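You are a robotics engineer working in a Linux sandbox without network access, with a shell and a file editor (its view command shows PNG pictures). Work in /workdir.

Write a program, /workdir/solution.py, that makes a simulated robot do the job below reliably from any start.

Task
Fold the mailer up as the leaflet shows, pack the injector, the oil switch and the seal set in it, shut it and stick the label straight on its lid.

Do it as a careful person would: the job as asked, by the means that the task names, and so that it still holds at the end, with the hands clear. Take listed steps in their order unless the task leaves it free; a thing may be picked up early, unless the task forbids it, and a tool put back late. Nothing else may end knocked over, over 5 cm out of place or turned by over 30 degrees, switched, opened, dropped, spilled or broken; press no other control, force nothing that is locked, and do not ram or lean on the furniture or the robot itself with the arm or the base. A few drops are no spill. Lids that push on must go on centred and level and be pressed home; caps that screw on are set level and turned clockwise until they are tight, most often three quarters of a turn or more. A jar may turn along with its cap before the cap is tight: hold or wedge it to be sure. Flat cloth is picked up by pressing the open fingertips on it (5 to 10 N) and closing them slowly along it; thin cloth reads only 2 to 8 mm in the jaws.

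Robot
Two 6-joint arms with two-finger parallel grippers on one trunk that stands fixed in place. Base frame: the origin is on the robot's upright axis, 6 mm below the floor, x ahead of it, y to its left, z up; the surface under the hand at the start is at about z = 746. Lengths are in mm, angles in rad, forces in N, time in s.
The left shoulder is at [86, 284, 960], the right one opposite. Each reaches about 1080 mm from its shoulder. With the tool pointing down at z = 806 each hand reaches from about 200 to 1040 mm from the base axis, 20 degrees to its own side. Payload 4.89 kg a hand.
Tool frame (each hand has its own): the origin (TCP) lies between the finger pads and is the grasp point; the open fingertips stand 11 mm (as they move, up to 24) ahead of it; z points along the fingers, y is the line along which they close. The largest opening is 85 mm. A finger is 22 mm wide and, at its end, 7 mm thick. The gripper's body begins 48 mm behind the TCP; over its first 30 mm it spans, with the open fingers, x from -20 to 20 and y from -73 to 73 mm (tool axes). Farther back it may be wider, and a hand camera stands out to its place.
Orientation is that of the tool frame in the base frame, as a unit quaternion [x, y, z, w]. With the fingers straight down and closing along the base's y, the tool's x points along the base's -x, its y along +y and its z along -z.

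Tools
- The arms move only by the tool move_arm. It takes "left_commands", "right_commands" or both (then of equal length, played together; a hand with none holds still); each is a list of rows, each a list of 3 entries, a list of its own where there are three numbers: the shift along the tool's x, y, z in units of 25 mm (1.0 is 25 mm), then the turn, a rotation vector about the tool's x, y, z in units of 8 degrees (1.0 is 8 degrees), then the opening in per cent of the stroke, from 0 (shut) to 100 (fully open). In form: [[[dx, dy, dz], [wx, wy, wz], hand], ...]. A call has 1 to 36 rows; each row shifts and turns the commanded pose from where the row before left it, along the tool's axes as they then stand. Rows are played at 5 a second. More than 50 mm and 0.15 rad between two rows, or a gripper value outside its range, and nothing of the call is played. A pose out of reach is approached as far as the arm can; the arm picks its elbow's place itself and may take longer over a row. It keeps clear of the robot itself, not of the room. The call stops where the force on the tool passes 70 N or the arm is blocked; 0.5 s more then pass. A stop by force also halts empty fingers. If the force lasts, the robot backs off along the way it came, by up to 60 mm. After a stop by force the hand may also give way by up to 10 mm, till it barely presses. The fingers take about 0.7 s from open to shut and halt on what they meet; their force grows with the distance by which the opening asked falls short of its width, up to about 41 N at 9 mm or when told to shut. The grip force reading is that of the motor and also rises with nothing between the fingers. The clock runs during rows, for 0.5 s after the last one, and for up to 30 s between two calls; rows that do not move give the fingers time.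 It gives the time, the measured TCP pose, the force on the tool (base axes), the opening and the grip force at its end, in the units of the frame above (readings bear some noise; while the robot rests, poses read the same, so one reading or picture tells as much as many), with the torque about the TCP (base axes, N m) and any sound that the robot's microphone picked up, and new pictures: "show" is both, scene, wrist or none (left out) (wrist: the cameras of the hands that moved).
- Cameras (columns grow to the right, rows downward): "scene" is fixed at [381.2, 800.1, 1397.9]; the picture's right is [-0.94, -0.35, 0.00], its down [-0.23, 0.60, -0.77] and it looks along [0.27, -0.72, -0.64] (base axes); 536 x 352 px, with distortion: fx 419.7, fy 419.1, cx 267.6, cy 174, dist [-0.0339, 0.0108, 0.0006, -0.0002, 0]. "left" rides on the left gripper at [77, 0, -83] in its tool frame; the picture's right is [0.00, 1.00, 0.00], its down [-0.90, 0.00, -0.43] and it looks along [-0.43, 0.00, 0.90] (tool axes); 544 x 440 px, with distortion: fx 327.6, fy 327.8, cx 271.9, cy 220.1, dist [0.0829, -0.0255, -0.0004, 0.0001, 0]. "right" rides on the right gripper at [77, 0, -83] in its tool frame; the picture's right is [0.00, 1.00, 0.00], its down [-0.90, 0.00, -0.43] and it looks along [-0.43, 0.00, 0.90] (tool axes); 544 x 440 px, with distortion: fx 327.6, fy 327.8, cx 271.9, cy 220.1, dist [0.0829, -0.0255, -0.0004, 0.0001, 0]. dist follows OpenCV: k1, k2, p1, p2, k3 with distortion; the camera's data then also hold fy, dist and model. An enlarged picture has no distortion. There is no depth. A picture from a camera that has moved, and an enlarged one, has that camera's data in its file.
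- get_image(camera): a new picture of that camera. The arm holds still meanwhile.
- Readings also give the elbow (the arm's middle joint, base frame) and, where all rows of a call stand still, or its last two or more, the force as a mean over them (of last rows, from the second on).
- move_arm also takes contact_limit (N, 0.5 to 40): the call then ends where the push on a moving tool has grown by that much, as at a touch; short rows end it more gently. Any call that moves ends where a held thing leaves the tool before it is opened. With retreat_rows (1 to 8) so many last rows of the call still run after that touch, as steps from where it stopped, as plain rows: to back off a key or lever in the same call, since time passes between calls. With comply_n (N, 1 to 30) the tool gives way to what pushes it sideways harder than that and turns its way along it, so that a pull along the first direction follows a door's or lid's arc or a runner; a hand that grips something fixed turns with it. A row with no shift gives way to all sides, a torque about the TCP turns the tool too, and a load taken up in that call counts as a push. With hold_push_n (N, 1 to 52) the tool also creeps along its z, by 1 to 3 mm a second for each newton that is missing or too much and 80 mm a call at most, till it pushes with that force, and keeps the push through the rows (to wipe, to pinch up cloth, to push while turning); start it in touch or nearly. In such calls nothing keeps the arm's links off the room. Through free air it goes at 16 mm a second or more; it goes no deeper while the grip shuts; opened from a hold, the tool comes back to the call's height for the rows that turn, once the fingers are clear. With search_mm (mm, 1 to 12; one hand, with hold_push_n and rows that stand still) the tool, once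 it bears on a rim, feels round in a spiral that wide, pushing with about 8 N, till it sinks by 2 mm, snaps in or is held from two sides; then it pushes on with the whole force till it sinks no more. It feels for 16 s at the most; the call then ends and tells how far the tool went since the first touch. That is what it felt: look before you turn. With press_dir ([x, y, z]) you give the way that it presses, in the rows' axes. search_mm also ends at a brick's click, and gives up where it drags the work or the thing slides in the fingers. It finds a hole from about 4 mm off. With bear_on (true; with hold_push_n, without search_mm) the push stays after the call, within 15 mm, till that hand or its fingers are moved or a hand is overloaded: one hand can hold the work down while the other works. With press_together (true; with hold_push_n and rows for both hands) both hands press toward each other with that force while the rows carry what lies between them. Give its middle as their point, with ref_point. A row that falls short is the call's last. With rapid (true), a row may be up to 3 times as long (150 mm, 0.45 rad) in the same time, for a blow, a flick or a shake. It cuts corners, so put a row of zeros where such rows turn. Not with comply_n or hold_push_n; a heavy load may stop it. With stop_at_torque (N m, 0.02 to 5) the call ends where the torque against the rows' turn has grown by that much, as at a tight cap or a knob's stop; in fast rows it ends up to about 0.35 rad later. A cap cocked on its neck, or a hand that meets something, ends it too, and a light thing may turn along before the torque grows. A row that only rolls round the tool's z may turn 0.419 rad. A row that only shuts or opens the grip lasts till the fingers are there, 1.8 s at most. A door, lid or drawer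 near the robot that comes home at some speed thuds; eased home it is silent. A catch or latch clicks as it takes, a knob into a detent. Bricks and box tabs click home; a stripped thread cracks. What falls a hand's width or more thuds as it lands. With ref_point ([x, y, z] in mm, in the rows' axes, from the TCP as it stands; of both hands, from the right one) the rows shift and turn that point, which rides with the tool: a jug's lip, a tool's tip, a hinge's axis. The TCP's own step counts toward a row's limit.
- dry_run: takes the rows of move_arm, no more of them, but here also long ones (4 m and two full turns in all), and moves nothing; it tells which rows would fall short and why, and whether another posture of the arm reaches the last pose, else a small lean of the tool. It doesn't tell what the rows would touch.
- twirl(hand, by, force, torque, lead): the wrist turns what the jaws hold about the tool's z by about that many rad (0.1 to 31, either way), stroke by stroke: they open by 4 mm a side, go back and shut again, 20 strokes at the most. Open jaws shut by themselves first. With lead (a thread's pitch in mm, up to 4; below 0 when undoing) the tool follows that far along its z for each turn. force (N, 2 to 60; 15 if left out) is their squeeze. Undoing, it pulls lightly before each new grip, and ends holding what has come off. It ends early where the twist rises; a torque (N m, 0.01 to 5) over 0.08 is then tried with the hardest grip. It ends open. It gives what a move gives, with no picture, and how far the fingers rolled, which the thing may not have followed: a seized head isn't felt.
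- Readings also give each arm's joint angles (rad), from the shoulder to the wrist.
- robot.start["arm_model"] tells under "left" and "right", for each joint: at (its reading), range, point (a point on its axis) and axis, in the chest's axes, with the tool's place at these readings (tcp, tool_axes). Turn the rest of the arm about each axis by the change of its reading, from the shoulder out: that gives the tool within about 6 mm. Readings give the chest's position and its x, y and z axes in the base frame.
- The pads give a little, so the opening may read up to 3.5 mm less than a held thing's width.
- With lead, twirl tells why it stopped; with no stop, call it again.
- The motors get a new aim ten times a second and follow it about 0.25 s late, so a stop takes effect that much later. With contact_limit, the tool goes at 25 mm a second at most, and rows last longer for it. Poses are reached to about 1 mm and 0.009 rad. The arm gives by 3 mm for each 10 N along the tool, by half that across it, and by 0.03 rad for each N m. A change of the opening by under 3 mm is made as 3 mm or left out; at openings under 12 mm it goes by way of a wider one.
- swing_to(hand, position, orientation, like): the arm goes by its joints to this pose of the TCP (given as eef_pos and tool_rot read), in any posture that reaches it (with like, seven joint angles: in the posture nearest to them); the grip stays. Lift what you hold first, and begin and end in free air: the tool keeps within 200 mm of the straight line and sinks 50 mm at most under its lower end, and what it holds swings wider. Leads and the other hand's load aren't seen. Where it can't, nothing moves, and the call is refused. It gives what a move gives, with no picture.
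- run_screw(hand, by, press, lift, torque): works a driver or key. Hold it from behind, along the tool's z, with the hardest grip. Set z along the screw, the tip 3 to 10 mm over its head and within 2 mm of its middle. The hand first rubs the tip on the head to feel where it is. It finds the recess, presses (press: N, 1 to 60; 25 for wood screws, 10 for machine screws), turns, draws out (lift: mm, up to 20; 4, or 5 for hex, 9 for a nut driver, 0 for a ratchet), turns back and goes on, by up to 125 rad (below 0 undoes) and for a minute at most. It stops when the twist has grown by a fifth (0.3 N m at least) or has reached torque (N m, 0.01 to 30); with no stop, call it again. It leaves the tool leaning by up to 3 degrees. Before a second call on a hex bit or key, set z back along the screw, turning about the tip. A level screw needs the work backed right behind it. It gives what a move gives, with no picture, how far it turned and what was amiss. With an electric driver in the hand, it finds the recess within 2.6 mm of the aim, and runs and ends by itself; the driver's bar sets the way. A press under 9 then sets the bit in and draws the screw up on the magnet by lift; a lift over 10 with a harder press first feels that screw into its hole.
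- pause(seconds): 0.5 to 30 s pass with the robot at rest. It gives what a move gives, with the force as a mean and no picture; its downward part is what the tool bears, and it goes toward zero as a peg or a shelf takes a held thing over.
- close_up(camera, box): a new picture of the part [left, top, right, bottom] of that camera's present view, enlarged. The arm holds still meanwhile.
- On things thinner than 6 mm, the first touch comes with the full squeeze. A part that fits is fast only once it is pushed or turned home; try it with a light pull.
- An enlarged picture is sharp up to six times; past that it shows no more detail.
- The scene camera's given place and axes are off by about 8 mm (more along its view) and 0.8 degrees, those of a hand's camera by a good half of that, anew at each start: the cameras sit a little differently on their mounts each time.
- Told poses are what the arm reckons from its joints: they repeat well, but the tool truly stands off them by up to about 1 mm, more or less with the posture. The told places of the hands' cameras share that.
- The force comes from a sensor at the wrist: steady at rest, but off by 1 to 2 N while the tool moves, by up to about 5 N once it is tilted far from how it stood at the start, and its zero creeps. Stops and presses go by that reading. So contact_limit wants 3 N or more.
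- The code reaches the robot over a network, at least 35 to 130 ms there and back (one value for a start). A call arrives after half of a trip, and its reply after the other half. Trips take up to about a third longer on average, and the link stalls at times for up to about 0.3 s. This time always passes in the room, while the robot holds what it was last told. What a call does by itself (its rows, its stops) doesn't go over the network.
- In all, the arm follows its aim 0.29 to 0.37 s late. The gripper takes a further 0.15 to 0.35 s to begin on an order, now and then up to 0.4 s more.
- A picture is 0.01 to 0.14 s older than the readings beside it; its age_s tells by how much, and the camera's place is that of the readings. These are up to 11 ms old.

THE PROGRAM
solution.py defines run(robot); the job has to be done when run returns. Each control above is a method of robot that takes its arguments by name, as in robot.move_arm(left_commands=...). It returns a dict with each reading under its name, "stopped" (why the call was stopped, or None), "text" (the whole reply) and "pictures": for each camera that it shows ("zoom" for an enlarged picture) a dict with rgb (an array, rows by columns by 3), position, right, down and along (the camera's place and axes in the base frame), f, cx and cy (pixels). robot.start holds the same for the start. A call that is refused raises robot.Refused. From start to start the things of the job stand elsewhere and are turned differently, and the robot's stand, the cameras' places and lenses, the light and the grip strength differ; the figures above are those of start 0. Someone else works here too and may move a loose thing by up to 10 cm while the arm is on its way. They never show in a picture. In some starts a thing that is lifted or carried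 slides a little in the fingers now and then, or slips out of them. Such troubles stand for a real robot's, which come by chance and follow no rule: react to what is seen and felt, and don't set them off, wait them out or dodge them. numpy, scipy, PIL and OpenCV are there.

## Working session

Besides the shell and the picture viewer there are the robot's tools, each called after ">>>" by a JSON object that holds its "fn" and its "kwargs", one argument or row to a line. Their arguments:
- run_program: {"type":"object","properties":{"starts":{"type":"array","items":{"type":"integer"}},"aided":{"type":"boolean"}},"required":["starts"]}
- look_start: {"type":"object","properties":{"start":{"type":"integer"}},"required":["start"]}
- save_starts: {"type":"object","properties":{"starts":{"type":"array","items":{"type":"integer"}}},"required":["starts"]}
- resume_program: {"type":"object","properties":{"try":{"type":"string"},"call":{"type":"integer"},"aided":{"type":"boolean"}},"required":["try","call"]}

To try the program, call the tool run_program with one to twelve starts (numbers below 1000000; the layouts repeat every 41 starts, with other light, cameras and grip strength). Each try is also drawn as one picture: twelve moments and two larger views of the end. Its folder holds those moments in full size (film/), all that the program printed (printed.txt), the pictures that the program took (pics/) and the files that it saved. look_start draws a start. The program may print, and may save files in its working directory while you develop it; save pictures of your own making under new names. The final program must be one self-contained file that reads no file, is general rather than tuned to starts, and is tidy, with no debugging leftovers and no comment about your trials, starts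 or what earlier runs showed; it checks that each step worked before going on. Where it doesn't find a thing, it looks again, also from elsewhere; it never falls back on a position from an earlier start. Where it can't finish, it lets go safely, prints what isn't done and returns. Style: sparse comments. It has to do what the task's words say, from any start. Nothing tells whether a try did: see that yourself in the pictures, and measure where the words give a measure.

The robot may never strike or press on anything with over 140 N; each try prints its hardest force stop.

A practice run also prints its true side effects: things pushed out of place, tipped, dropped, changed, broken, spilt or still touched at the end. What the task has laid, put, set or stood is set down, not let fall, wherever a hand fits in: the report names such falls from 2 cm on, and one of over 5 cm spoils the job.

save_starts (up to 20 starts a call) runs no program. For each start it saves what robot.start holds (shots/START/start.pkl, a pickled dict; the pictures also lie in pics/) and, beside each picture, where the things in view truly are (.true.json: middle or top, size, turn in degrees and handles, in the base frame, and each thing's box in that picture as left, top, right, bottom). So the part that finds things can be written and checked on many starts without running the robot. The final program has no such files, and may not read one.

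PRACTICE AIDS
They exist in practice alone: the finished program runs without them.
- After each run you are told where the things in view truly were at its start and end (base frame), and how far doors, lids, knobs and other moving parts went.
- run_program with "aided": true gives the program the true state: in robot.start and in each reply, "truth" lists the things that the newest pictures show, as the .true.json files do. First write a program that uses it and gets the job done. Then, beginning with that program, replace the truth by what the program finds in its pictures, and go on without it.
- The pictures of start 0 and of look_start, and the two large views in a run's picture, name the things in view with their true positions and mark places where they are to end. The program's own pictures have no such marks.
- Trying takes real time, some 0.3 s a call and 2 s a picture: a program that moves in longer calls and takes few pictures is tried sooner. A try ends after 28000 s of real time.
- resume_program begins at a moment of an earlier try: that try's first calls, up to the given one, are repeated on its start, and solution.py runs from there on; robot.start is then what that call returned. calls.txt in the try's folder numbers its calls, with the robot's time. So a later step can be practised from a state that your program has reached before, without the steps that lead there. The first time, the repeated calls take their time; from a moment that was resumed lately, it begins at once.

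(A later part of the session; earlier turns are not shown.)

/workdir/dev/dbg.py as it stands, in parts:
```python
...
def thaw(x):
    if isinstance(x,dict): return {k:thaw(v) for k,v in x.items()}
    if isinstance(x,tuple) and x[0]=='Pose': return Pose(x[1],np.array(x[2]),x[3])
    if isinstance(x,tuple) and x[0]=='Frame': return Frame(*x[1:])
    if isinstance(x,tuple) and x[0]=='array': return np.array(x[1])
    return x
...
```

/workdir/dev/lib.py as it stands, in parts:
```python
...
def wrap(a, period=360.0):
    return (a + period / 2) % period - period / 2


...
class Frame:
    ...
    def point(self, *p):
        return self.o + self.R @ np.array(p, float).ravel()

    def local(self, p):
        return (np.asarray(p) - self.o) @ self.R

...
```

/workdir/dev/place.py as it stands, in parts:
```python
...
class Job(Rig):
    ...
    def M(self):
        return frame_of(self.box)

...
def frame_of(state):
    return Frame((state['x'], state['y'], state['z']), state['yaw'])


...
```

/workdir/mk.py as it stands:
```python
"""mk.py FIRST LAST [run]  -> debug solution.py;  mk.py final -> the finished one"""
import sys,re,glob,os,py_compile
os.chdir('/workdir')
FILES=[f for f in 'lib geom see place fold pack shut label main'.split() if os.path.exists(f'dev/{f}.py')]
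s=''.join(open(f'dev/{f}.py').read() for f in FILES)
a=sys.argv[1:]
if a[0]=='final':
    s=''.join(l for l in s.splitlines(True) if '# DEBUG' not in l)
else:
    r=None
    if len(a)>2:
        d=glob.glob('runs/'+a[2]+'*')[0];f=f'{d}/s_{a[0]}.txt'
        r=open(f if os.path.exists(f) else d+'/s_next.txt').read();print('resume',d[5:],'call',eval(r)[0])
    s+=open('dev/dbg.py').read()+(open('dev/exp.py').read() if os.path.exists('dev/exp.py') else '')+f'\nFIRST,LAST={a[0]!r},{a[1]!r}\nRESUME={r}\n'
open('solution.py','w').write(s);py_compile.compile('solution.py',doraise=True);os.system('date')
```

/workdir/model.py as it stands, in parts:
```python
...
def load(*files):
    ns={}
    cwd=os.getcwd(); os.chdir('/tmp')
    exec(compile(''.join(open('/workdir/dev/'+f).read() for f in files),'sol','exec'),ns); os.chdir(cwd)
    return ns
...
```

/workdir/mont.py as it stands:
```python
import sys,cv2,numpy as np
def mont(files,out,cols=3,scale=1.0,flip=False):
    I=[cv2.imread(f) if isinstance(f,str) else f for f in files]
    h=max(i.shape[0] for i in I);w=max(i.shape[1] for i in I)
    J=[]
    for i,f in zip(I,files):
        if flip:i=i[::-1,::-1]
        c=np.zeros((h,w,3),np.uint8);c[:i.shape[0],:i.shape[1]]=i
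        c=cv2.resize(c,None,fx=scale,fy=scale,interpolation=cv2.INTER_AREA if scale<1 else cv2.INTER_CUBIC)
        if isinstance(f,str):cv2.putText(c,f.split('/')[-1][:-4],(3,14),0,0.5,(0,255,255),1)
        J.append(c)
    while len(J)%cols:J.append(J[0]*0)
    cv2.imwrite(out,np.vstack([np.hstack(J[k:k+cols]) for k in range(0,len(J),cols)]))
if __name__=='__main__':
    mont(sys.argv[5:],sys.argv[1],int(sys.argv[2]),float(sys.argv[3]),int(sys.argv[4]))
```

```bash
cd /workdir && python3 mk.py survey stick_label
```

```text
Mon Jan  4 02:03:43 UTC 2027
```

>>> {"fn": "run_program", "kwargs": {
  "starts": [2,13,16,3,4,5],
  "aided": true
}}

```text
start 2: the program ran to its end; ended at 221 s after 113 calls; force stops 0; side effects: sk mailer is still touched; picture: runs/048_start2/film.png
truly, at the start (base frame, mm): mailer middle [715.0, 6.0, 733.0], turned -156.0 degrees; injector middle [722.0, 340.0, 743.0], turned -135.0 degrees; mailer inside top [717.0, 2.0, 735.0], turned -156.0 degrees; oil switch middle [499.0, 153.0, 748.0], turned 175.0 degrees; seal set middle [562.0, 248.0, 743.0], turned -53.0 degrees; label middle [690.0, -412.0, 807.0], turned -90.0 degrees; mailer right inner wall middle [531.0, -75.0, 733.0], turned to 0.0 degrees (shut 90.0, open 0.0); mailer right wall top middle [561.0, -62.0, 733.0], turned to 0.0 degrees (shut 90.0, open 0.0); mailer right back ear middle [635.0, -128.0, 733.0], turned to 0.0 degrees (shut 90.0, open 0.0); mailer right outer wall middle [593.0, -48.0, 733.0], turned to 0.0 degrees (shut 90.0, open 0.0); mailer right lid wing middle [684.0, -209.0, 733.0], turned to 0.0 degrees (shut 90.0, open 0.0); mailer right front ear middle [562.0, 38.0, 733.0], turned to -0.0 degrees (shut 90.0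, open 0.0); mailer back wall middle [752.0, -79.0, 733.0], turned to -0.0 degrees (shut 90.0, open 0.0); mailer front wall middle [679.0, 90.0, 733.0], turned to 0.0 degrees (shut 90.0, open 0.0); mailer lid middle [788.0, -162.0, 733.0], turned to -0.0 degrees (shut 90.0, open 0.0); mailer left front ear middle [796.0, 140.0, 733.0], turned to -0.0 degrees (shut 90.0, open 0.0)
truly, at the end (base frame, mm): mailer middle [446.0, 21.0, 733.0], turned -87.0 degrees; injector middle [722.0, 340.0, 743.0], turned -135.0 degrees; mailer inside top [450.0, 21.0, 735.0], turned -87.0 degrees; oil switch middle [515.0, 435.0, 748.0], turned 175.0 degrees; seal set middle [575.0, 330.0, 743.0], turned -53.0 degrees; label middle [690.0, -412.0, 807.0], turned -90.0 degrees; mailer right inner wall middle [455.0, -180.0, 733.0], turned to -0.0 degrees (shut 90.0, open 0.0); mailer back wall middle [512.0, 24.0, 764.0], turned to 80.4 degrees (shut 90.0, open 0.0); mailer left outer wall middle [440.0, 155.0, 733.0], turned to 0.0 degrees (shut 90.0, open 0.0); mailer front wall middle [379.0, 18.0, 763.0], turned to 79.2 degrees (shut 90.0, open 0.0); mailer right wall top middle [454.0, -146.0, 733.0], turned to 0.0 degrees (shut 90.0, open 0.0); mailer left front ear middle [369.0, 145.0, 761.0], turned to -9.5 degrees (shut 90.0, open 0.0); mailer left wall top middle [438.0, 189.0, 733.0], turned to -0.4 degrees (shut 90.0, open 0.0); mailer lid middle [526.0, 25.0, 853.0], turned to 1.2 degrees (shut 90.0, open 0.0); mailer left lid wing middle [521.0, 139.0, 854.0], turned to 0.0 degrees (shut 90.0, open 0.0); mailer right outer wall middle [452.0, -113.0, 733.0], turned to 0.0 degrees (shut 90.0, open 0.0)
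truly, parts that move: mailer right inner wall turns from 90 (shut) to 0 (open) degrees: 0 at the start, 0 to 0 on the way, -0 at the end; mailer right wall top turns from 90 (shut) to 0 (open) degrees: 0 at the start, 0 to 0.1 on the way, 0 at the end; mailer right back ear turns from 90 (shut) to 0 (open) degrees: 0 at the start, -23.7 to 151.7 on the way, 89.2 at the end; mailer right outer wall turns from 90 (shut) to 0 (open) degrees: 0 at the start, 0 to 0 on the way, 0 at the end; mailer right lid wing turns from 90 (shut) to 0 (open) degrees: 0 at the start, 0 to 0 on the way, 0 at the end; mailer right front ear turns from 90 (shut) to 0 (open) degrees: -0 at the start, -22.8 to 154.2 on the way, 90.9 at the end; mailer back wall turns from 90 (shut) to 0 (open) degrees: -0 at the start, -0.8 to 146.3 on the way, 80.4 at the end; mailer front wall turns from 90 (shut) to 0 (open) degrees: 0 at the start, -0.3 to 144.5 on the way, 79.2 at the end

start 13: the program ran to its end; ended at 222 s after 104 calls; force stops 0; side effects: sk mailer is still touched; picture: runs/048_start13/film.png
truly, at the start (base frame, mm): mailer middle [750.0, -110.0, 737.0], turned -11.0 degrees; injector middle [703.0, 256.0, 746.0], turned 150.0 degrees; mailer inside top [751.0, -106.0, 738.0], turned -11.0 degrees; oil switch middle [569.0, 405.0, 751.0], turned 91.0 degrees; seal set middle [588.0, 265.0, 746.0], turned -3.0 degrees; label middle [600.0, -390.0, 810.0], turned -72.0 degrees; mailer left front ear middle [607.0, -173.0, 737.0], turned to -0.0 degrees (shut 90.0, open 0.0); mailer left inner wall middle [553.0, -70.0, 737.0], turned to 0.0 degrees (shut 90.0, open 0.0); mailer left wall top middle [585.0, -76.0, 737.0], turned to 0.0 degrees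 (shut 90.0, open 0.0); mailer left outer wall middle [619.0, -83.0, 737.0], turned to 0.0 degrees (shut 90.0, open 0.0); label feeder middle [635.0, -379.0, 773.0], turned -72.0 degrees; mailer front wall middle [732.0, -200.0, 737.0], turned to 0.0 degrees (shut 90.0, open 0.0); mailer left back ear middle [643.0, 4.0, 737.0], turned to 0.0 degrees (shut 90.0, open 0.0); mailer left lid wing middle [674.0, 93.0, 737.0], turned to 0.0 degrees (shut 90.0, open 0.0); mailer tuck flap middle [804.0, 154.0, 737.0], turned to -0.0 degrees (shut 90.0, open 0.0); mailer back wall middle [768.0, -19.0, 737.0], turned to -0.0 degrees (shut 90.0, open 0.0)
truly, at the end (base frame, mm): mailer middle [480.0, 22.0, 737.0], turned -87.0 degrees; injector middle [818.0, 302.0, 746.0], turned 150.0 degrees; mailer inside top [484.0, 23.0, 738.0], turned -87.0 degrees; oil switch middle [569.0, 405.0, 751.0], turned 91.0 degrees; seal set middle [681.0, 377.0, 746.0], turned -3.0 degrees; label middle [600.0, -390.0, 810.0], turned -72.0 degrees; mailer right inner wall middle [489.0, -179.0, 737.0], turned to 0.0 degrees (shut 90.0, open 0.0); mailer back wall middle [547.0, 25.0, 767.0], turned to 78.9 degrees (shut 90.0, open 0.0); mailer left outer wall middle [474.0, 156.0, 737.0], turned to 0.0 degrees (shut 90.0, open 0.0); mailer left back ear middle [544.0, 153.0, 765.0], turned to -5.5 degrees (shut 90.0, open 0.0); mailer front wall middle [414.0, 19.0, 767.0], turned to 81.8 degrees (shut 90.0, open 0.0); mailer right wall top middle [488.0, -145.0, 737.0], turned to -0.0 degrees (shut 90.0, open 0.0); mailer left front ear middle [402.0, 146.0, 765.0], turned to -13.1 degrees (shut 90.0, open 0.0); mailer left wall top middle [472.0, 190.0, 737.0], turned to -0.3 degrees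 (shut 90.0, open 0.0); mailer lid middle [563.0, 26.0, 856.0], turned to 1.2 degrees (shut 90.0, open 0.0); mailer left lid wing middle [558.0, 141.0, 857.0], turned to 0.0 degrees (shut 90.0, open 0.0)
truly, parts that move: mailer left front ear turns from 90 (shut) to 0 (open) degrees: -0 at the start, -27.9 to -0 on the way, -13.1 at the end; mailer left inner wall turns from 90 (shut) to 0 (open) degrees: 0 at the start, 0 to 0.4 on the way, 0.3 at the end; mailer left wall top turns from 90 (shut) to 0 (open) degrees: 0 at the start, -0.4 to 0 on the way, -0.3 at the end; mailer left outer wall turns from 90 (shut) to 0 (open) degrees: 0 at the start, -0.1 to 0 on the way, 0 at the end; mailer front wall turns from 90 (shut) to 0 (open) degrees: 0 at the start, -0.2 to 146.9 on the way, 81.8 at the end; mailer left back ear turns from 90 (shut) to 0 (open) degrees: 0 at the start, -18 to 0 on the way, -5.5 at the end; mailer left lid wing turns from 90 (shut) to 0 (open) degrees: 0 at the start, 0 to 0 on the way, 0 at the end; mailer tuck flap turns from 90 (shut) to 0 (open) degrees: -0 at the start, -0 to 1.4 on the way, 1.2 at the end

start 16: the program ran to its end; ended at 84 s after 49 calls; force stops 1, the hardest at 70 N; side effects: none; picture: runs/048_start16/film.png
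truly, at the start (base frame, mm): mailer middle [742.0, 115.0, 750.0], turned 124.0 degrees; injector middle [841.0, 352.0, 760.0], turned 13.0 degrees; mailer inside top [739.0, 113.0, 752.0], turned 124.0 degrees; oil switch middle [677.0, 372.0, 765.0], turned 125.0 degrees; seal set middle [560.0, 373.0, 760.0], turned -92.0 degrees; label middle [541.0, -235.0, 824.0], turned -119.0 degrees; mailer left lid wing middle [653.0, -82.0, 750.0], turned to 0.0 degrees (shut 90.0, open 0.0); mailer left back ear middle [737.0, -41.0, 750.0], turned to 0.0 degrees (shut 90.0, open 0.0); mailer lid middle [590.0, 14.0, 750.0], turned to -0.0 degrees (shut 90.0, open 0.0); label feeder middle [574.0, -253.0, 786.0], turned -119.0 degrees; mailer tuck flap middle [518.0, -34.0, 750.0], turned to -0.0 degrees (shut 90.0, open 0.0); mailer back wall middle [665.0, 64.0, 750.0], turned to -0.0 degrees (shut 90.0, open 0.0); mailer right inner wall middle [631.0, 282.0, 750.0], turned to 0.0 degrees (shut 90.0, open 0.0); mailer right wall top middle [649.0, 255.0, 750.0], turned to 0.0 degrees (shut 90.0, open 0.0); mailer left outer wall middle [816.0, 3.0, 750.0], turned to 0.0 degrees (shut 90.0, open 0.0); mailer left wall top middle [835.0, -25.0, 750.0], turned to 0.0 degrees (shut 90.0, open 0.0)
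truly, at the end (base frame, mm): mailer middle [453.0, 147.0, 750.0], turned -100.0 degrees; injector middle [841.0, 352.0, 760.0], turned 13.0 degrees; oil switch middle [694.0, 402.0, 765.0], turned 126.0 degrees; seal set middle [578.0, 470.0, 760.0], turned -92.0 degrees; label middle [541.0, -235.0, 824.0], turned -119.0 degrees; mailer right back ear middle [520.0, 6.0, 750.0], turned to 0.0 degrees (shut 90.0, open 0.0); mailer left front ear middle [385.0, 288.0, 750.0], turned to 0.3 degrees (shut 90.0, open 0.0); mailer left wall top middle [481.0, 312.0, 750.0], turned to 0.0 degrees (shut 90.0, open 0.0); mailer right wall top middle [424.0, -19.0, 750.0], turned to 0.0 degrees (shut 90.0, open 0.0); mailer left inner wall middle [487.0, 345.0, 750.0], turned to 0.0 degrees (shut 90.0, open 0.0); mailer left outer wall middle [476.0, 279.0, 750.0], turned to -0.0 degrees (shut 90.0, open 0.0); mailer right outer wall middle [430.0, 15.0, 750.0], turned to 0.0 degrees (shut 90.0, open 0.0); mailer right inner wall middle [418.0, -52.0, 750.0], turned to 0.0 degrees (shut 90.0, open 0.0); mailer right lid wing middle [614.0, 2.0, 750.0], turned to 0.0 degrees (shut 90.0, open 0.0); mailer back wall middle [544.0, 131.0, 750.0], turned to -0.0 degrees (shut 90.0, open 0.0); mailer left back ear middle [564.0, 257.0, 750.0], turned to 0.0 degrees (shut 90.0, open 0.0)
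truly, parts that move: mailer left lid wing turns from 90 (shut) to 0 (open) degrees: 0 at the start, 0 to 0 on the way, 0 at the end; mailer left back ear turns from 90 (shut) to 0 (open) degrees: 0 at the start, 0 to 0 on the way, 0 at the end; mailer lid turns from 90 (shut) to 0 (open) degrees: -0 at the start, -0 to -0 on the way, 0 at the end; mailer tuck flap turns from 90 (shut) to 0 (open) degrees: -0 at the start, -0 to -0 on the way, 0 at the end; mailer back wall turns from 90 (shut) to 0 (open) degrees: -0 at the start, -0 to -0 on the way, -0 at the end; mailer right inner wall turns from 90 (shut) to 0 (open) degrees: 0 at the start, 0 to 0 on the way, 0 at the end; mailer right wall top turns from 90 (shut) to 0 (open) degrees: 0 at the start, 0 to 0 on the way, 0 at the end; mailer left outer wall turns from 90 (shut) to 0 (open) degrees: 0 at the start, 0 to 0 on the way, -0 at the end

start 3: the program ran to its end; ended at 211 s after 104 calls; force stops 0; side effects: sk mailer is still touched; picture: runs/048_start3/film.png
truly, at the start (base frame, mm): mailer middle [613.0, -18.0, 733.0], turned -107.0 degrees; injector middle [785.0, 256.0, 743.0], turned 30.0 degrees; mailer inside top [617.0, -19.0, 735.0], turned -107.0 degrees; oil switch middle [559.0, 213.0, 748.0], turned -14.0 degrees; seal set middle [574.0, 391.0, 743.0], turned -157.0 degrees; label middle [824.0, -319.0, 807.0], turned -78.0 degrees; mailer right outer wall middle [573.0, -145.0, 733.0], turned to 0.0 degrees (shut 90.0, open 0.0); mailer right wall top middle [563.0, -178.0, 733.0], turned to 0.0 degrees (shut 90.0, open 0.0); mailer right back ear middle [662.0, -166.0, 733.0], turned to 0.0 degrees (shut 90.0, open 0.0); mailer right inner wall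 middle [553.0, -210.0, 733.0], turned to 0.0 degrees (shut 90.0, open 0.0); mailer right front ear middle [489.0, -112.0, 733.0], turned to -0.0 degrees (shut 90.0, open 0.0); mailer back wall middle [701.0, -45.0, 733.0], turned to -0.0 degrees (shut 90.0, open 0.0); mailer front wall middle [526.0, 10.0, 733.0], turned to 0.0 degrees (shut 90.0, open 0.0); mailer left inner wall middle [673.0, 174.0, 733.0], turned to 0.0 degrees (shut 90.0, open 0.0); mailer left front ear middle [565.0, 131.0, 733.0], turned to -0.0 degrees (shut 90.0, open 0.0); mailer right lid wing middle [754.0, -182.0, 733.0], turned to 0.0 degrees (shut 90.0, open 0.0)
truly, at the end (base frame, mm): mailer middle [489.0, 77.0, 733.0], turned -89.0 degrees; injector middle [791.0, 339.0, 743.0], turned 30.0 degrees; mailer inside top [493.0, 77.0, 735.0], turned -89.0 degrees; label middle [824.0, -319.0, 807.0], turned -78.0 degrees; mailer right inner wall middle [492.0, -124.0, 733.0], turned to -0.0 degrees (shut 90.0, open 0.0); mailer back wall middle [556.0, 78.0, 764.0], turned to 79.6 degrees (shut 90.0, open 0.0); mailer left outer wall middle [486.0, 211.0, 733.0], turned to 0.0 degrees (shut 90.0, open 0.0); mailer front wall middle [422.0, 76.0, 763.0], turned to 80.4 degrees (shut 90.0, open 0.0); mailer right wall top middle [492.0, -91.0, 733.0], turned to -0.0 degrees (shut 90.0, open 0.0); mailer left front ear middle [414.0, 202.0, 761.0], turned to -12.4 degrees (shut 90.0, open 0.0); mailer lid middle [571.0, 78.0, 853.0], turned to 1.3 degrees (shut 90.0, open 0.0); mailer right outer wall middle [491.0, -57.0, 733.0], turned to 0.0 degrees (shut 90.0, open 0.0); mailer left inner wall middle [485.0, 278.0, 733.0], turned to 0.4 degrees (shut 90.0, open 0.0); mailer right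 back ear middle [530.0, -23.0, 767.0], turned to 89.6 degrees (shut 90.0, open 0.0); mailer right front ear middle [451.0, -24.0, 767.0], turned to 90.3 degrees (shut 90.0, open 0.0); mailer tuck flap middle [584.0, 78.0, 938.0], turned to 1.2 degrees (shut 90.0, open 0.0)
truly, parts that move: mailer right outer wall turns from 90 (shut) to 0 (open) degrees: 0 at the start, 0 to 0 on the way, 0 at the end; mailer right wall top turns from 90 (shut) to 0 (open) degrees: 0 at the start, 0 to 0 on the way, -0 at the end; mailer right back ear turns from 90 (shut) to 0 (open) degrees: 0 at the start, -17.3 to 152.2 on the way, 89.6 at the end; mailer right inner wall turns from 90 (shut) to 0 (open) degrees: 0 at the start, 0 to 0 on the way, -0 at the end; mailer right front ear turns from 90 (shut) to 0 (open) degrees: -0 at the start, -27.3 to 153.1 on the way, 90.3 at the end; mailer back wall turns from 90 (shut) to 0 (open) degrees: -0 at the start, -0.6 to 143.8 on the way, 79.6 at the end; mailer front wall turns from 90 (shut) to 0 (open) degrees: 0 at the start, -0.2 to 146.1 on the way, 80.4 at the end; mailer left inner wall turns from 90 (shut) to 0 (open) degrees: 0 at the start, 0 to 0.4 on the way, 0.4 at the end

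start 4: the program ran to its end; ended at 208 s after 95 calls; force stops 0; side effects: sk mailer is still touched; picture: runs/048_start4/film.png
truly, at the start (base frame, mm): mailer middle [757.0, 99.0, 745.0], turned -152.0 degrees; injector middle [741.0, 344.0, 754.0], turned 57.0 degrees; mailer inside top [759.0, 96.0, 746.0], turned -152.0 degrees; oil switch middle [844.0, 409.0, 759.0], turned -112.0 degrees; seal set middle [710.0, 467.0, 754.0], turned -131.0 degrees; label middle [675.0, -270.0, 818.0], turned -115.0 degrees; label feeder middle [709.0, -286.0, 781.0], turned -115.0 degrees; mailer right lid wing middle [742.0, -117.0, 745.0], turned to 0.0 degrees (shut 90.0, open 0.0); mailer right back ear middle [687.0, -41.0, 745.0], turned to 0.0 degrees (shut 90.0, open 0.0); mailer right inner wall middle [580.0, 5.0, 745.0], turned to 0.0 degrees (shut 90.0, open 0.0); mailer right wall top middle [609.0, 21.0, 745.0], turned to 0.0 degrees (shut 90.0, open 0.0); mailer right outer wall middle [639.0, 36.0, 745.0], turned to 0.0 degrees (shut 90.0, open 0.0); mailer lid middle [843.0, -62.0, 745.0], turned to -0.0 degrees (shut 90.0, open 0.0); mailer back wall middle [801.0, 18.0, 745.0], turned to -0.0 degrees (shut 90.0, open 0.0); mailer tuck flap middle [883.0, -139.0, 745.0], turned to -0.0 degrees (shut 90.0, open 0.0); mailer right front ear middle [602.0, 120.0, 745.0], turned to -0.0 degrees (shut 90.0, open 0.0)
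truly, at the end (base frame, mm): mailer middle [562.0, 111.0, 745.0], turned -91.0 degrees; injector middle [832.0, 557.0, 754.0], turned 57.0 degrees; mailer inside top [566.0, 111.0, 746.0], turned -91.0 degrees; oil switch middle [844.0, 409.0, 759.0], turned -112.0 degrees; seal set middle [710.0, 467.0, 754.0], turned -131.0 degrees; label middle [675.0, -270.0, 818.0], turned -115.0 degrees; mailer right inner wall middle [560.0, -91.0, 745.0], turned to -0.1 degrees (shut 90.0, open 0.0); mailer back wall middle [629.0, 110.0, 775.0], turned to 80.1 degrees (shut 90.0, open 0.0); mailer left outer wall middle [564.0, 245.0, 745.0], turned to 0.0 degrees (shut 90.0, open 0.0); mailer left back ear middle [634.0, 237.0, 773.0], turned to -8.6 degrees (shut 90.0, open 0.0); mailer front wall middle [496.0, 111.0, 775.0], turned to 81.2 degrees (shut 90.0, open 0.0); mailer right wall top middle [560.0, -57.0, 745.0], turned to 0.1 degrees (shut 90.0, open 0.0); mailer left front ear middle [492.0, 238.0, 773.0], turned to -13.0 degrees (shut 90.0, open 0.0); mailer left wall top middle [564.0, 278.0, 745.0], turned to -0.3 degrees (shut 90.0, open 0.0); mailer lid middle [643.0, 110.0, 864.0], turned to 1.2 degrees (shut 90.0, open 0.0); mailer left lid wing middle [645.0, 224.0, 865.0], turned to 0.0 degrees (shut 90.0, open 0.0)
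truly, parts that move: mailer right lid wing turns from 90 (shut) to 0 (open) degrees: 0 at the start, 0 to 0 on the way, 0 at the end; mailer right back ear turns from 90 (shut) to 0 (open) degrees: 0 at the start, -22.9 to 153 on the way, 90.3 at the end; mailer right inner wall turns from 90 (shut) to 0 (open) degrees: 0 at the start, -0.1 to 0 on the way, -0.1 at the end; mailer right wall top turns from 90 (shut) to 0 (open) degrees: 0 at the start, 0 to 0.1 on the way, 0.1 at the end; mailer right outer wall turns from 90 (shut) to 0 (open) degrees: 0 at the start, 0 to 0 on the way, 0 at the end; mailer lid turns from 90 (shut) to 0 (open) degrees: -0 at the start, -0 to 10.9 on the way, 1.2 at the end; mailer back wall turns from 90 (shut) to 0 (open) degrees: -0 at the start, -0.7 to 146 on the way, 80.1 at the end; mailer tuck flap turns from 90 (shut) to 0 (open) degrees: -0 at the start, -0 to 1.4 on the way, 1.2 at the end

start 5: the program ran to its end; ended at 222 s after 104 calls; force stops 0; side effects: sk mailer is still touched; picture: runs/048_start5/film.png
truly, at the start (base frame, mm): mailer middle [795.0, -22.0, 749.0], turned 174.0 degrees; injector middle [588.0, 161.0, 759.0], turned -29.0 degrees; mailer inside top [794.0, -26.0, 751.0], turned 174.0 degrees; oil switch middle [780.0, 264.0, 764.0], turned 146.0 degrees; seal set middle [630.0, 272.0, 759.0], turned -148.0 degrees; label middle [664.0, -491.0, 823.0], turned -59.0 degrees; mailer right lid wing middle [662.0, -193.0, 749.0], turned to 0.0 degrees (shut 90.0, open 0.0); mailer right back ear middle [659.0, -99.0, 749.0], turned to 0.0 degrees (shut 90.0, open 0.0); mailer right front ear middle [677.0, 81.0, 749.0], turned to -0.0 degrees (shut 90.0, open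 0.0); mailer right wall top middle [628.0, -5.0, 749.0], turned to 0.0 degrees (shut 90.0, open 0.0); mailer right inner wall middle [595.0, -1.0, 749.0], turned to 0.0 degrees (shut 90.0, open 0.0); mailer lid middle [776.0, -203.0, 749.0], turned to -0.0 degrees (shut 90.0, open 0.0); mailer right outer wall middle [662.0, -8.0, 749.0], turned to 0.0 degrees (shut 90.0, open 0.0); mailer back wall middle [785.0, -114.0, 749.0], turned to -0.0 degrees (shut 90.0, open 0.0); mailer tuck flap middle [767.0, -290.0, 749.0], turned to -0.0 degrees (shut 90.0, open 0.0); mailer front wall middle [804.0, 69.0, 749.0], turned to 0.0 degrees (shut 90.0, open 0.0)
truly, at the end (base frame, mm): mailer middle [495.0, 18.0, 749.0], turned -91.0 degrees; injector middle [596.0, 443.0, 759.0], turned -29.0 degrees; mailer inside top [499.0, 18.0, 751.0], turned -91.0 degrees; oil switch middle [780.0, 264.0, 764.0], turned 146.0 degrees; seal set middle [648.0, 320.0, 759.0], turned -148.0 degrees; label middle [664.0, -491.0, 823.0], turned -59.0 degrees; mailer right inner wall middle [491.0, -183.0, 749.0], turned to 0.0 degrees (shut 90.0, open 0.0); mailer back wall middle [561.0, 17.0, 779.0], turned to 80.9 degrees (shut 90.0, open 0.0); mailer left outer wall middle [498.0, 152.0, 749.0], turned to 0.0 degrees (shut 90.0, open 0.0); mailer left back ear middle [568.0, 144.0, 777.0], turned to -9.4 degrees (shut 90.0, open 0.0); mailer front wall middle [428.0, 19.0, 779.0], turned to 79.7 degrees (shut 90.0, open 0.0); mailer right wall top middle [492.0, -150.0, 749.0], turned to -0.0 degrees (shut 90.0, open 0.0); mailer left front ear middle [427.0, 147.0, 777.0], turned to -9.1 degrees (shut 90.0, open 0.0); mailer left wall top middle [498.0, 186.0, 749.0], turned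 to -0.3 degrees (shut 90.0, open 0.0); mailer lid middle [575.0, 17.0, 869.0], turned to 1.2 degrees (shut 90.0, open 0.0); mailer left lid wing middle [577.0, 131.0, 870.0], turned to 0.1 degrees (shut 90.0, open 0.0)
truly, parts that move: mailer right lid wing turns from 90 (shut) to 0 (open) degrees: 0 at the start, 0 to 0 on the way, 0 at the end; mailer right back ear turns from 90 (shut) to 0 (open) degrees: 0 at the start, -24.3 to 151.4 on the way, 89.3 at the end; mailer right front ear turns from 90 (shut) to 0 (open) degrees: -0 at the start, -21.7 to 155.1 on the way, 91.3 at the end; mailer right wall top turns from 90 (shut) to 0 (open) degrees: 0 at the start, 0 to 0 on the way, -0 at the end; mailer right inner wall turns from 90 (shut) to 0 (open) degrees: 0 at the start, 0 to 0 on the way, 0 at the end; mailer lid turns from 90 (shut) to 0 (open) degrees: -0 at the start, -0.1 to 11 on the way, 1.2 at the end; mailer right outer wall turns from 90 (shut) to 0 (open) degrees: 0 at the start, 0 to 0 on the way, 0 at the end; mailer back wall turns from 90 (shut) to 0 (open) degrees: -0 at the start, -1.1 to 146.5 on the way, 80.9 at the end
```

```bash
cd /workdir && for s in 2 13 16 3 4 5; do echo == $s; tail -5 runs/048_start$s/log.txt | cut -c1-230; done; tail -22 runs/048_start16/log.txt | head -17 | cut -c1-200; grep -n "STAGE raise_back" -B8 -A4 runs/047_start16/log.txt | cut -c1-200
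```

```text
== 2
SEE measure 1.00 err 0.8,1.6,-0.2 0.2d t0 front=80/79 back=80/80 Rfe=92/? Rbe=90/? | Lbe=-9 Lfe=-10
t=218.8 | r 253,-42,15 e -1,1,2 F 3,-1,1 g 0.0
t=220.5 | r 253,-43,0 e 0,0,0 F 3,0,1 g 0.0 stopped in row 5 (right hand): the force on the tool changed by as much as was asked; the commanded pose now l
HALT the right flap does not overhang the table
SEE end err 0.8,1.6,-0.2 0.2d t0 | Lbe=-9 Lfe=-10 back=80 front=79
== 13
SEE measure 1.00 err 0.3,-0.1,0.4 0.4d t0 front=82/82 back=79/79 Rfe=90/? Rbe=91/? | Lbe=-6 Lfe=-13
t=219.2 | r 254,-42,15 e 0,1,1 F -2,-2,0 g 0.0
t=221.0 | r 254,-42,0 e 0,0,0 F -2,-2,1 g 0.0 stopped in row 6 (right hand): the force on the tool changed by as much as was asked; the commanded pose now l
HALT the right flap does not overhang the table
SEE end err 0.3,-0.1,0.4 0.4d t0 | Lbe=-6 Lfe=-13 back=79 front=82
== 16
t=78.3 | r 171,79,13 e 0,-1,1 F 0,1,1 g 0.0 | l -171,-80,12 e 1,0,0 F -1,0,0 g 0.0
t=79.4 | r 172,79,1 e 0,-1,1 F 0,0,0 g 0.0 | l -171,-80,0 e 1,0,1 F 0,0,1 g 0.0
t=84.1 | r 46,196,1 e 0,0,0 F -1,0,1 g 0.0 | l 142,-160,0 e 0,0,0 F 1,0,0 g 0.0 stops so far: 1, the hardest at 70 N stopped in row 21 (right hand): the force on the tool passed its limit at 70 N (the readings are from after th
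HALT the arm was stopped in row 21 (right hand): the force on the tool passed its limit at 70 N (the readings are from after the stop)
SEE end err 94.1,21.3,0.4 79.9d t0 | 
== 3
SEE measure 1.00 err -0.4,1.2,0.5 -0.0d t0 front=81/80 back=80/80 Rfe=91/? Rbe=90/? | Lbe=-4 Lfe=-12
t=209.2 | r 254,-43,14 e 0,0,0 F 0,1,2 g 0.0
t=210.9 | r 253,-42,-2 e 0,0,0 F -2,1,2 g 0.0 stopped in row 6 (right hand): the force on the tool changed by as much as was asked; the commanded pose now l
HALT the right flap does not overhang the table
SEE end err -0.4,1.2,0.5 -0.0d t0 | Lbe=-4 Lfe=-12 back=80 front=80
== 4
SEE measure 1.00 err 0.9,-0.5,0.7 -0.4d t0 front=81/81 back=80/80 Rfe=91/? Rbe=91/? | Lbe=-9 Lfe=-13
t=205.5 | r 254,-42,15 e 0,1,1 F 1,1,0 g 0.0
t=207.1 | r 254,-42,0 e 0,0,0 F 1,1,0 g 0.0 stopped in row 5 (right hand): the force on the tool changed by as much as was asked; the commanded pose now l
HALT the right flap does not overhang the table
SEE end err 0.9,-0.5,0.7 -0.4d t0 | Lbe=-9 Lfe=-13 back=80 front=81
== 5
SEE measure 1.00 err 1.3,1.2,-0.3 0.2d t0 front=80/80 back=81/81 Rfe=92/? Rbe=90/? | Lbe=-9 Lfe=-9
t=219.8 | r 254,-44,15 e 0,-1,1 F -1,1,-1 g 0.0
t=221.8 | r 253,-46,-8 e 0,0,0 F -1,-3,-1 g 0.0 stopped in row 6 (right hand): the force on the tool changed by as much as was asked; the commanded pose now l
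HALT the right flap does not overhang the table
SEE end err 1.3,1.2,-0.3 0.2d t0 | Lbe=-9 Lfe=-9 back=81 front=80
t=47.7 | l 250,-87,45 e 1,1,1 F 0,0,0 g 58.9
t=49.6 | l 250,-88,19 e 0,0,1 F 0,0,0 g 58.9
t=51.3 | l 250,-88,19 e 1,0,1 F 0,0,0 g 35.6
grip 35.6 9.4
t=53.0 | l 266,-119,27 e 1,0,1 F 0,0,-1 g 35.6
t=54.3 | l 266,-119,19 e 1,0,2 F -1,0,1 g 35.6
t=55.8 | l 265,-119,17 e 1,0,0 F 0,0,0 g 47.2
t=57.1 | l 266,-118,108 e 1,0,1 F 0,0,0 g 47.2
off [ 11.7 302.5   0. ] -142.4
t=61.2 | r -171,80,12 e 0,0,0 F -1,0,1 g 0.0 | l 172,-80,12 e 1,0,0 F 0,0,0 g 0.0
t=62.3 | r -171,80,0 e 0,0,1 F 0,-1,4 g 0.0 | l 172,-80,0 e 1,0,1 F 0,0,2 g 0.0
t=68.4 | r 0,38,0 e 0,0,1 F -1,1,3 g 0.0 | l 307,242,2 e 0,1,2 F 0,0,0 g 0.0
t=69.7 | r -6,36,41 e 0,0,0 F 0,0,-1 g 0.0 | l 313,243,44 e 0,1,2 F 0,0,0 g 0.0
t=74.0 | r -7,196,261 e 0,0,0 F 0,0,0 g 0.0 | l -15,-95,262 e 0,0,1 F 1,0,0 g 0.0
support 0.99 lag [-6.  -2.3  0. ] -1.4
SEE blank err 0.0,1.5,0.4 -0.1d t0 | 
off [-27.6 104.2   0. ] -86.0
54-t=91.1 | r 185,78,12 e 0,0,0 F 1,1,0 g 0.0 | l -185,77,14 e 0,-1,2 F 0,0,-1 g 0.0
55-t=92.2 | r 185,78,0 e 0,0,1 F 0,0,2 g 0.0 | l -185,77,0 e 0,-1,1 F 0,0,0 g 0.0
56-t=94.7 | r 183,65,0 e 1,1,1 F 1,2,3 g 0.0 | l -188,43,0 e 0,-1,1 F 0,0,-1 g 0.0
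57-t=96.0 | r 181,74,41 e 0,1,0 F 0,0,-1 g 0.0 | l -187,52,41 e 0,-1,0 F 0,0,-1 g 0.0
58-t=98.7 | r 144,71,262 e 0,0,1 F 0,0,0 g 0.0 | l -146,50,263 e 0,-1,2 F 0,0,-1 g 0.0
59-support 1.00 lag [ 2.  -0.4  0. ] 0.3
60-SEE blank err 1.1,0.5,0.4 -0.4d t0 | 
61-off [ 2.  -0.4  0. ] 0.3
62:STAGE raise_back 57 t=99
63-t=103.2 | r 110,272,14 e 0,0,0 F 0,1,0 g 0.0 | l -10,-101,10 e 0,-1,3 F 0,0,0 g 0.0
64-t=105.5 | l -9,-101,-17 e 1,-1,2 F 0,1,1 g 0.0
65-t=107.0 | r 69,273,13 e 0,1,1 F 1,1,-1 g 0.0
66-t=108.7 | l -10,-101,12 e 0,-1,2 F 0,0,0 g 0.0
```

```bash
cd /workdir && python3 mont.py /tmp/a.png 2 1.3 0 $(ls runs/048_start2/pics/*.png | tail -3) $(ls runs/048_start16/pics/*.png | tail -3); ls runs/048_start2/pics | tail -6; sed -n '28,45p' runs/048_start16/log.txt | cut -c1-150;  sed -n '44,54p' runs/047_start16/log.txt | cut -c1-150
```

```text
137_scene.json
137_scene.png
138_left.json
138_left.png
139_right.json
139_right.png
pick oil switch [-0.1  0.2 16.9] -0.4
t=47.7 | l 250,-87,45 e 1,1,1 F 0,0,0 g 58.9
t=49.6 | l 250,-88,19 e 0,0,1 F 0,0,0 g 58.9
t=51.3 | l 250,-88,19 e 1,0,1 F 0,0,0 g 35.6
grip 35.6 9.4
t=53.0 | l 266,-119,27 e 1,0,1 F 0,0,-1 g 35.6
t=54.3 | l 266,-119,19 e 1,0,2 F -1,0,1 g 35.6
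t=55.8 | l 265,-119,17 e 1,0,0 F 0,0,0 g 47.2
t=57.1 | l 266,-118,108 e 1,0,1 F 0,0,0 g 47.2
off [ 11.7 302.5   0. ] -142.4
t=61.2 | r -171,80,12 e 0,0,0 F -1,0,1 g 0.0 | l 172,-80,12 e 1,0,0 F 0,0,0 g 0.0
t=62.3 | r -171,80,0 e 0,0,1 F 0,-1,4 g 0.0 | l 172,-80,0 e 1,0,1 F 0,0,2 g 0.0
t=68.4 | r 0,38,0 e 0,0,1 F -1,1,3 g 0.0 | l 307,242,2 e 0,1,2 F 0,0,0 g 0.0
t=69.7 | r -6,36,41 e 0,0,0 F 0,0,-1 g 0.0 | l 313,243,44 e 0,1,2 F 0,0,0 g 0.0
t=74.0 | r -7,196,261 e 0,0,0 F 0,0,0 g 0.0 | l -15,-95,262 e 0,0,1 F 1,0,0 g 0.0
support 0.99 lag [-6.  -2.3  0. ] -1.4
SEE blank err 0.0,1.5,0.4 -0.1d t0 | 
off [-27.6 104.2   0. ] -86.0
SEE blank err -0.5,1.4,0.4 0.1d t0 | 
off [-27.5 104.7   0. ] -86.2
t=77.8 | r 171,80,12 e 0,0,0 F 0,0,0 g 0.0 | l -170,-80,13 e 1,0,1 F 0,1,0 g 0.0
t=78.9 | r 171,80,0 e -1,0,0 F 0,0,0 g 0.0 | l -171,-80,0 e 1,0,1 F 0,0,1 g 0.0
t=84.0 | r 31,194,0 e -1,0,1 F 2,1,3 g 0.0 | l 163,-151,2 e 1,0,2 F 0,0,0 g 0.0
t=85.3 | r 28,198,41 e 0,0,0 F 0,0,0 g 0.0 | l 166,-156,44 e 1,0,2 F 0,0,-1 g 0.0
t=88.2 | r 145,71,261 e 0,1,0 F 1,0,-1 g 0.0 | l -146,51,262 e 0,-1,1 F 0,0,-1 g 0.0
support 0.99 lag [-0.5  4.7  0. ] -3.1
SEE blank err 0.5,0.2,0.4 -0.0d t0 | 
off [-0.5 14.7  0. ] -3.1
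t=91.1 | r 185,78,12 e 0,0,0 F 1,1,0 g 0.0 | l -185,77,14 e 0,-1,2 F 0,0,-1 g 0.0
```

View /tmp/a.png

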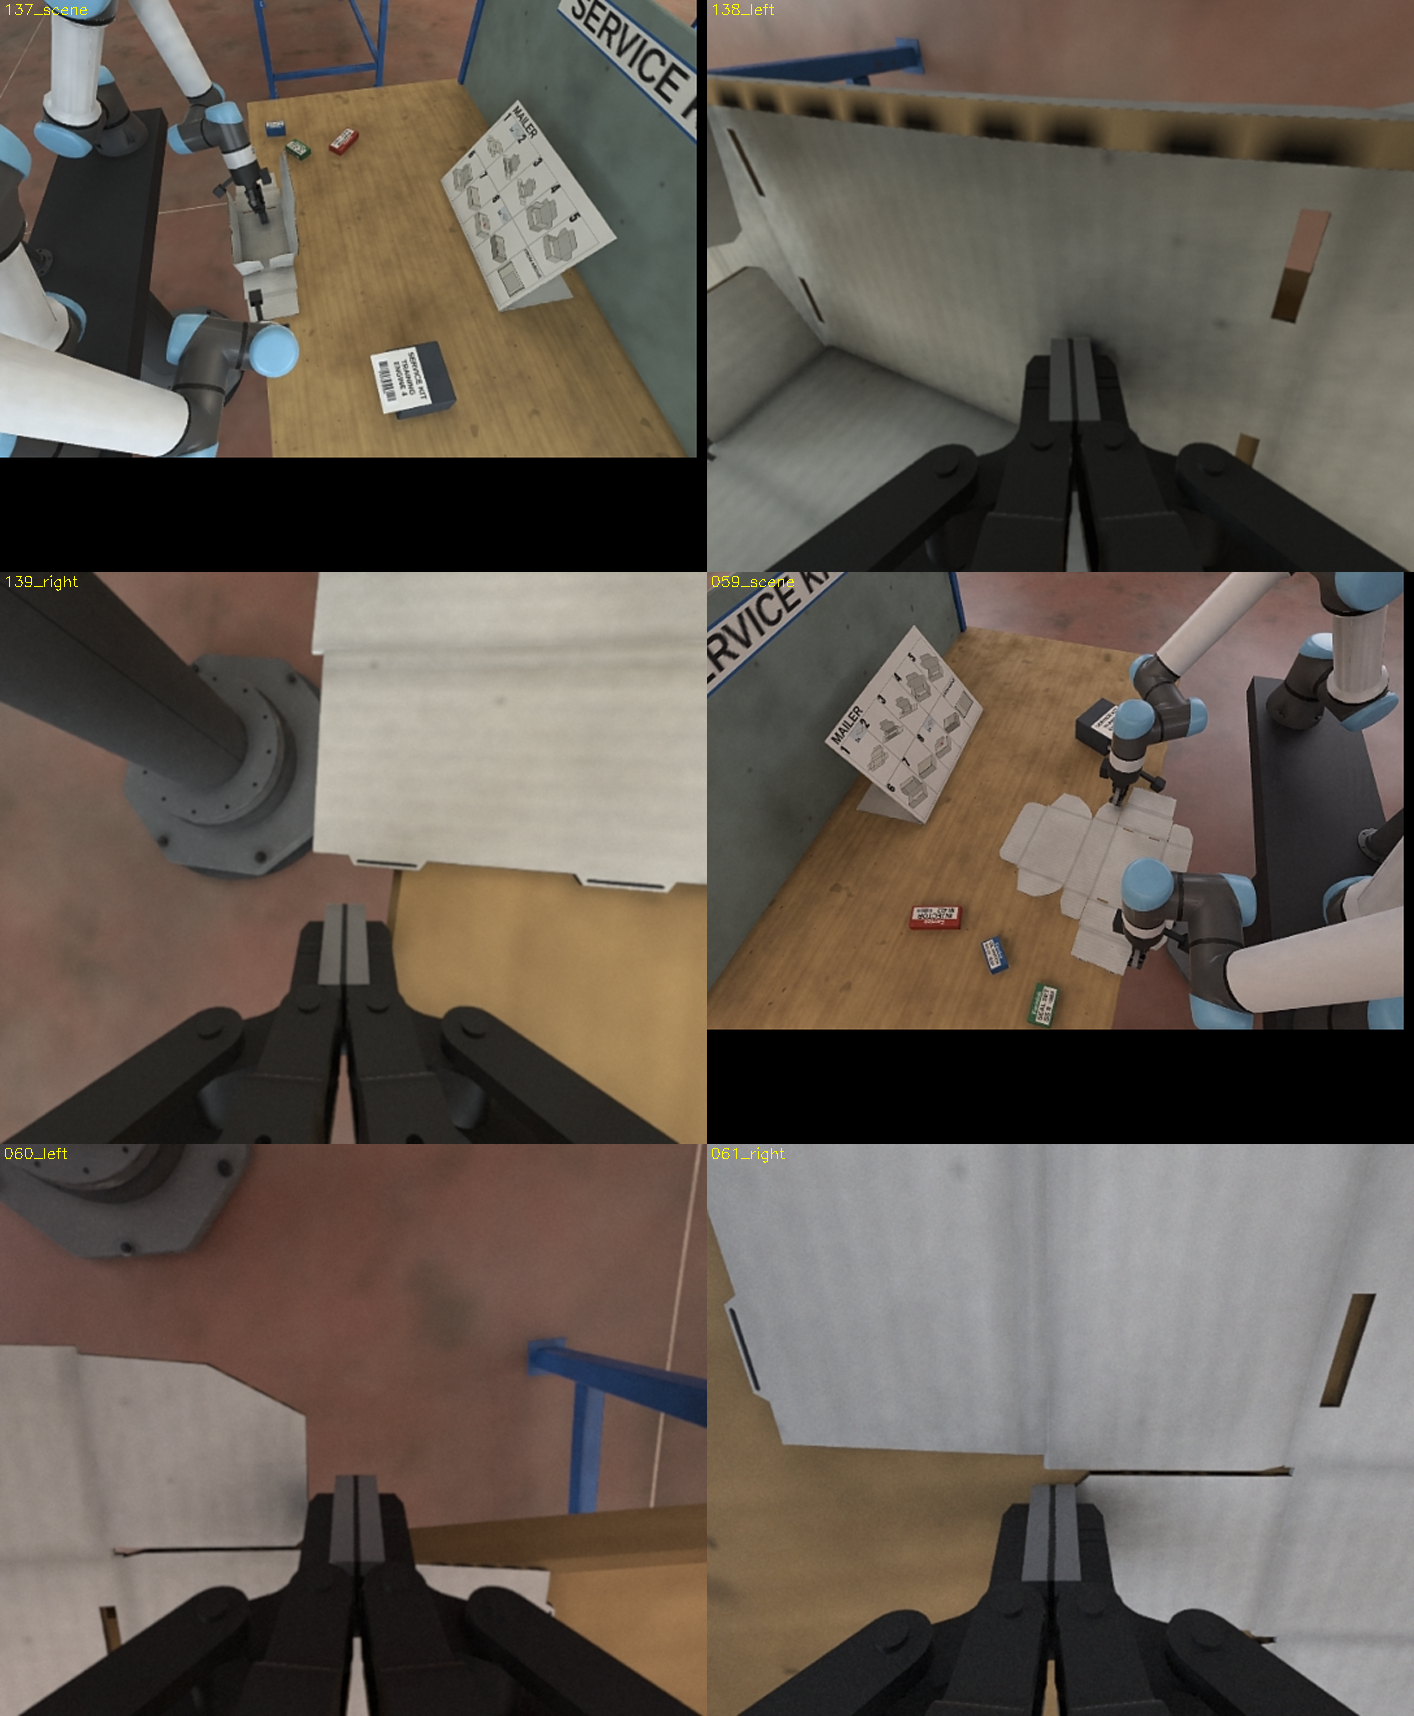

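```bash
cd /workdir && cat > /tmp/e.py <<'E'
import model,pickle,glob,numpy as np
ns=model.load(*[f+'.py' for f in 'lib geom see place fold pack shut label main dbg'.split()]);globals().update(ns)
for d in sorted(glob.glob('runs/04[78]_*')):
    out=d[5:]
    for st in 'raise_back raise_front right_wall right_latch left_roll'.split():
        try: S=thaw(eval(open(f'{d}/s_{st}.txt').read())[1])
        except: break
        out+=' %s %.1f/%.1f'%(st[-5:],S['edge'].local(frame_of(S['box']).o)[1],wrap(S['box']['yaw']-S['edge'].yaw))
    S=thaw(pickle.load(open(sorted(glob.glob(d+'/v*.pkl'))[-1],'rb'))['state'])
    print(out,'last %.1f/%.1f'%(S['edge'].local(frame_of(S['box']).o)[1],wrap(S['box']['yaw']-S['edge'].yaw)),'edge',S['edge'].o.round(1),round(S['edge'].yaw,1))
S=thaw(pickle.load(open(sorted(glob.glob('runs/048_start16/v*.pkl'))[-1],'rb'))['state']);E=S['edge'];M=Frame((453,147,750),-100)
for p in ((231,56),(234,43),(234,22),(171,59),(164,62),(-234,-43),(-157,-65),(157,65),(234,-22)): print(p,E.local(M.point(*p,0))[1].round(1))
E
python3 /tmp/e.py 2>&1 || PYTHONPATH=. python3 /tmp/e.py
```

```text
047_start1 _back 19.6/0.0 front 17.5/1.5 _wall 21.2/3.0 latch 20.7/3.1 _roll 15.1/-0.2 last 85.0/0.0 edge [ 5.420e+02 -2.000e-01  7.437e+02] -93.6
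047_start13 _back 21.2/0.0 front 19.7/1.1 _wall 21.6/1.9 last 21.6/1.9 edge [461.    0.  735.1] -89.6
047_start16 _back 19.6/0.3 front 17.0/2.1 _wall 18.1/2.6 last 18.1/2.6 edge [4.110e+02 1.000e-01 7.481e+02] -93.9
047_start2 _back 19.3/0.3 front 16.5/1.6 _wall 18.3/2.4 last 18.3/2.4 edge [426.   -0.  731.6] -89.8
047_start21 _back 18.3/0.1 front 15.0/1.1 _wall 18.3/2.4 latch 17.9/2.5 _roll 18.3/-0.2 last 80.8/-0.6 edge [6.010e+02 6.000e-01 7.331e+02] -83.9
047_start9 _back 20.6/-0.1 front 19.1/0.9 _wall 19.7/1.6 latch 19.8/1.6 _roll 17.9/0.0 last 103.8/-0.8 edge [5.210e+02 2.000e-01 7.323e+02] -85.1
048_start13 _back 20.9/0.1 front 17.9/1.2 _wall 19.7/2.2 last 19.7/2.2 edge [460.   -0.  735.1] -89.6
048_start16 last 118.5/-84.5 edge [4.110e+02 1.000e-01 7.481e+02] -93.9
048_start2 _back 18.5/0.2 front 16.2/1.3 _wall 18.6/2.5 last 18.6/2.5 edge [426.   -0.  731.7] -89.8
048_start3 _back 19.7/-0.0 front 16.7/1.4 _wall 18.0/2.2 last 18.0/2.2 edge [468.  -0. 731.] -91.3
048_start4 _back 20.8/-0.0 front 18.5/1.1 _wall 20.3/2.0 last 20.3/2.0 edge [ 5.370e+02 -2.000e-01  7.428e+02] -92.6
048_start5 _back 18.3/-0.2 front 15.3/1.2 _wall 18.3/2.7 last 18.3/2.7 edge [ 4.750e+02 -1.000e-01  7.478e+02] -94.0
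(231, 56) 63.0
(234, 43) 49.8
(234, 22) 28.9
(171, 59) 72.4
(164, 62) 76.1
(-234, -43) 14.0
(-157, -65) -16.0
(157, 65) 79.9
(234, -22) -14.8
```

```bash
cd /workdir && ls runs/048_start16 | head -30; tail -5 runs/048_start16/calls.txt | cut -c1-600; cat runs/048_start16/printed.txt | head; grep -h "stops so far" runs/0[3-4]*/log.txt | cut -c1-200 | sort | uniq | head -8
```

```text
calls.txt
film
film.png
log.txt
pics
printed.txt
s_place_blank.txt
s_survey.txt
solution.py
v003.pkl
v006.pkl
v009.pkl
v012.pkl
v018.pkl
v020.pkl
v029.pkl
v043.pkl
45 79.4 s move_arm
46 84.1 s move_arm
47 84.1 s get_image
48 84.2 s get_image
49 84.2 s get_image
t=207.3 | r 252,-52,-21 e 0,0,0 F 3,0,1 g 0.0 stops so far: 1, the hardest at 160 N stopped in row 9 (right hand): the force on the tool passed its limit at 160 N (the readings are from after th
t=217.8 | r 249,-53,-20 e 0,0,0 F -3,-3,3 g 0.0 stops so far: 1, the hardest at 70 N stopped in row 9 (right hand): the force on the tool passed its limit at 70 N (the readings are from after the
t=228.5 | r 246,-51,-22 e 0,0,0 F 4,-2,7 g 0.0 stops so far: 1, the hardest at 154 N stopped in row 2 (right hand): the force on the tool passed its limit at 154 N (the readings are from after th
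t=276.8 | r 100,35,28 e 0,0,0 F 1,-2,0 g 29.7 stops so far: 1, the hardest at 70 N stopped in row 4 (left hand): the force on the tool passed its limit at 70 N (the readings are from after the 
t=84.1 | r 46,196,1 e 0,0,0 F -1,0,1 g 0.0 | l 142,-160,0 e 0,0,0 F 1,0,0 g 0.0 stops so far: 1, the hardest at 70 N stopped in row 21 (right hand): the force on the tool passed its limit at 70 N (the
t=91.0 | r 319,-33,94 e 0,0,0 F 0,1,0 g 20.0 stops so far: 1, the hardest at 70 N stopped in row 1 (left hand): the force on the tool passed its limit at 70 N (the readings are from after the 
```

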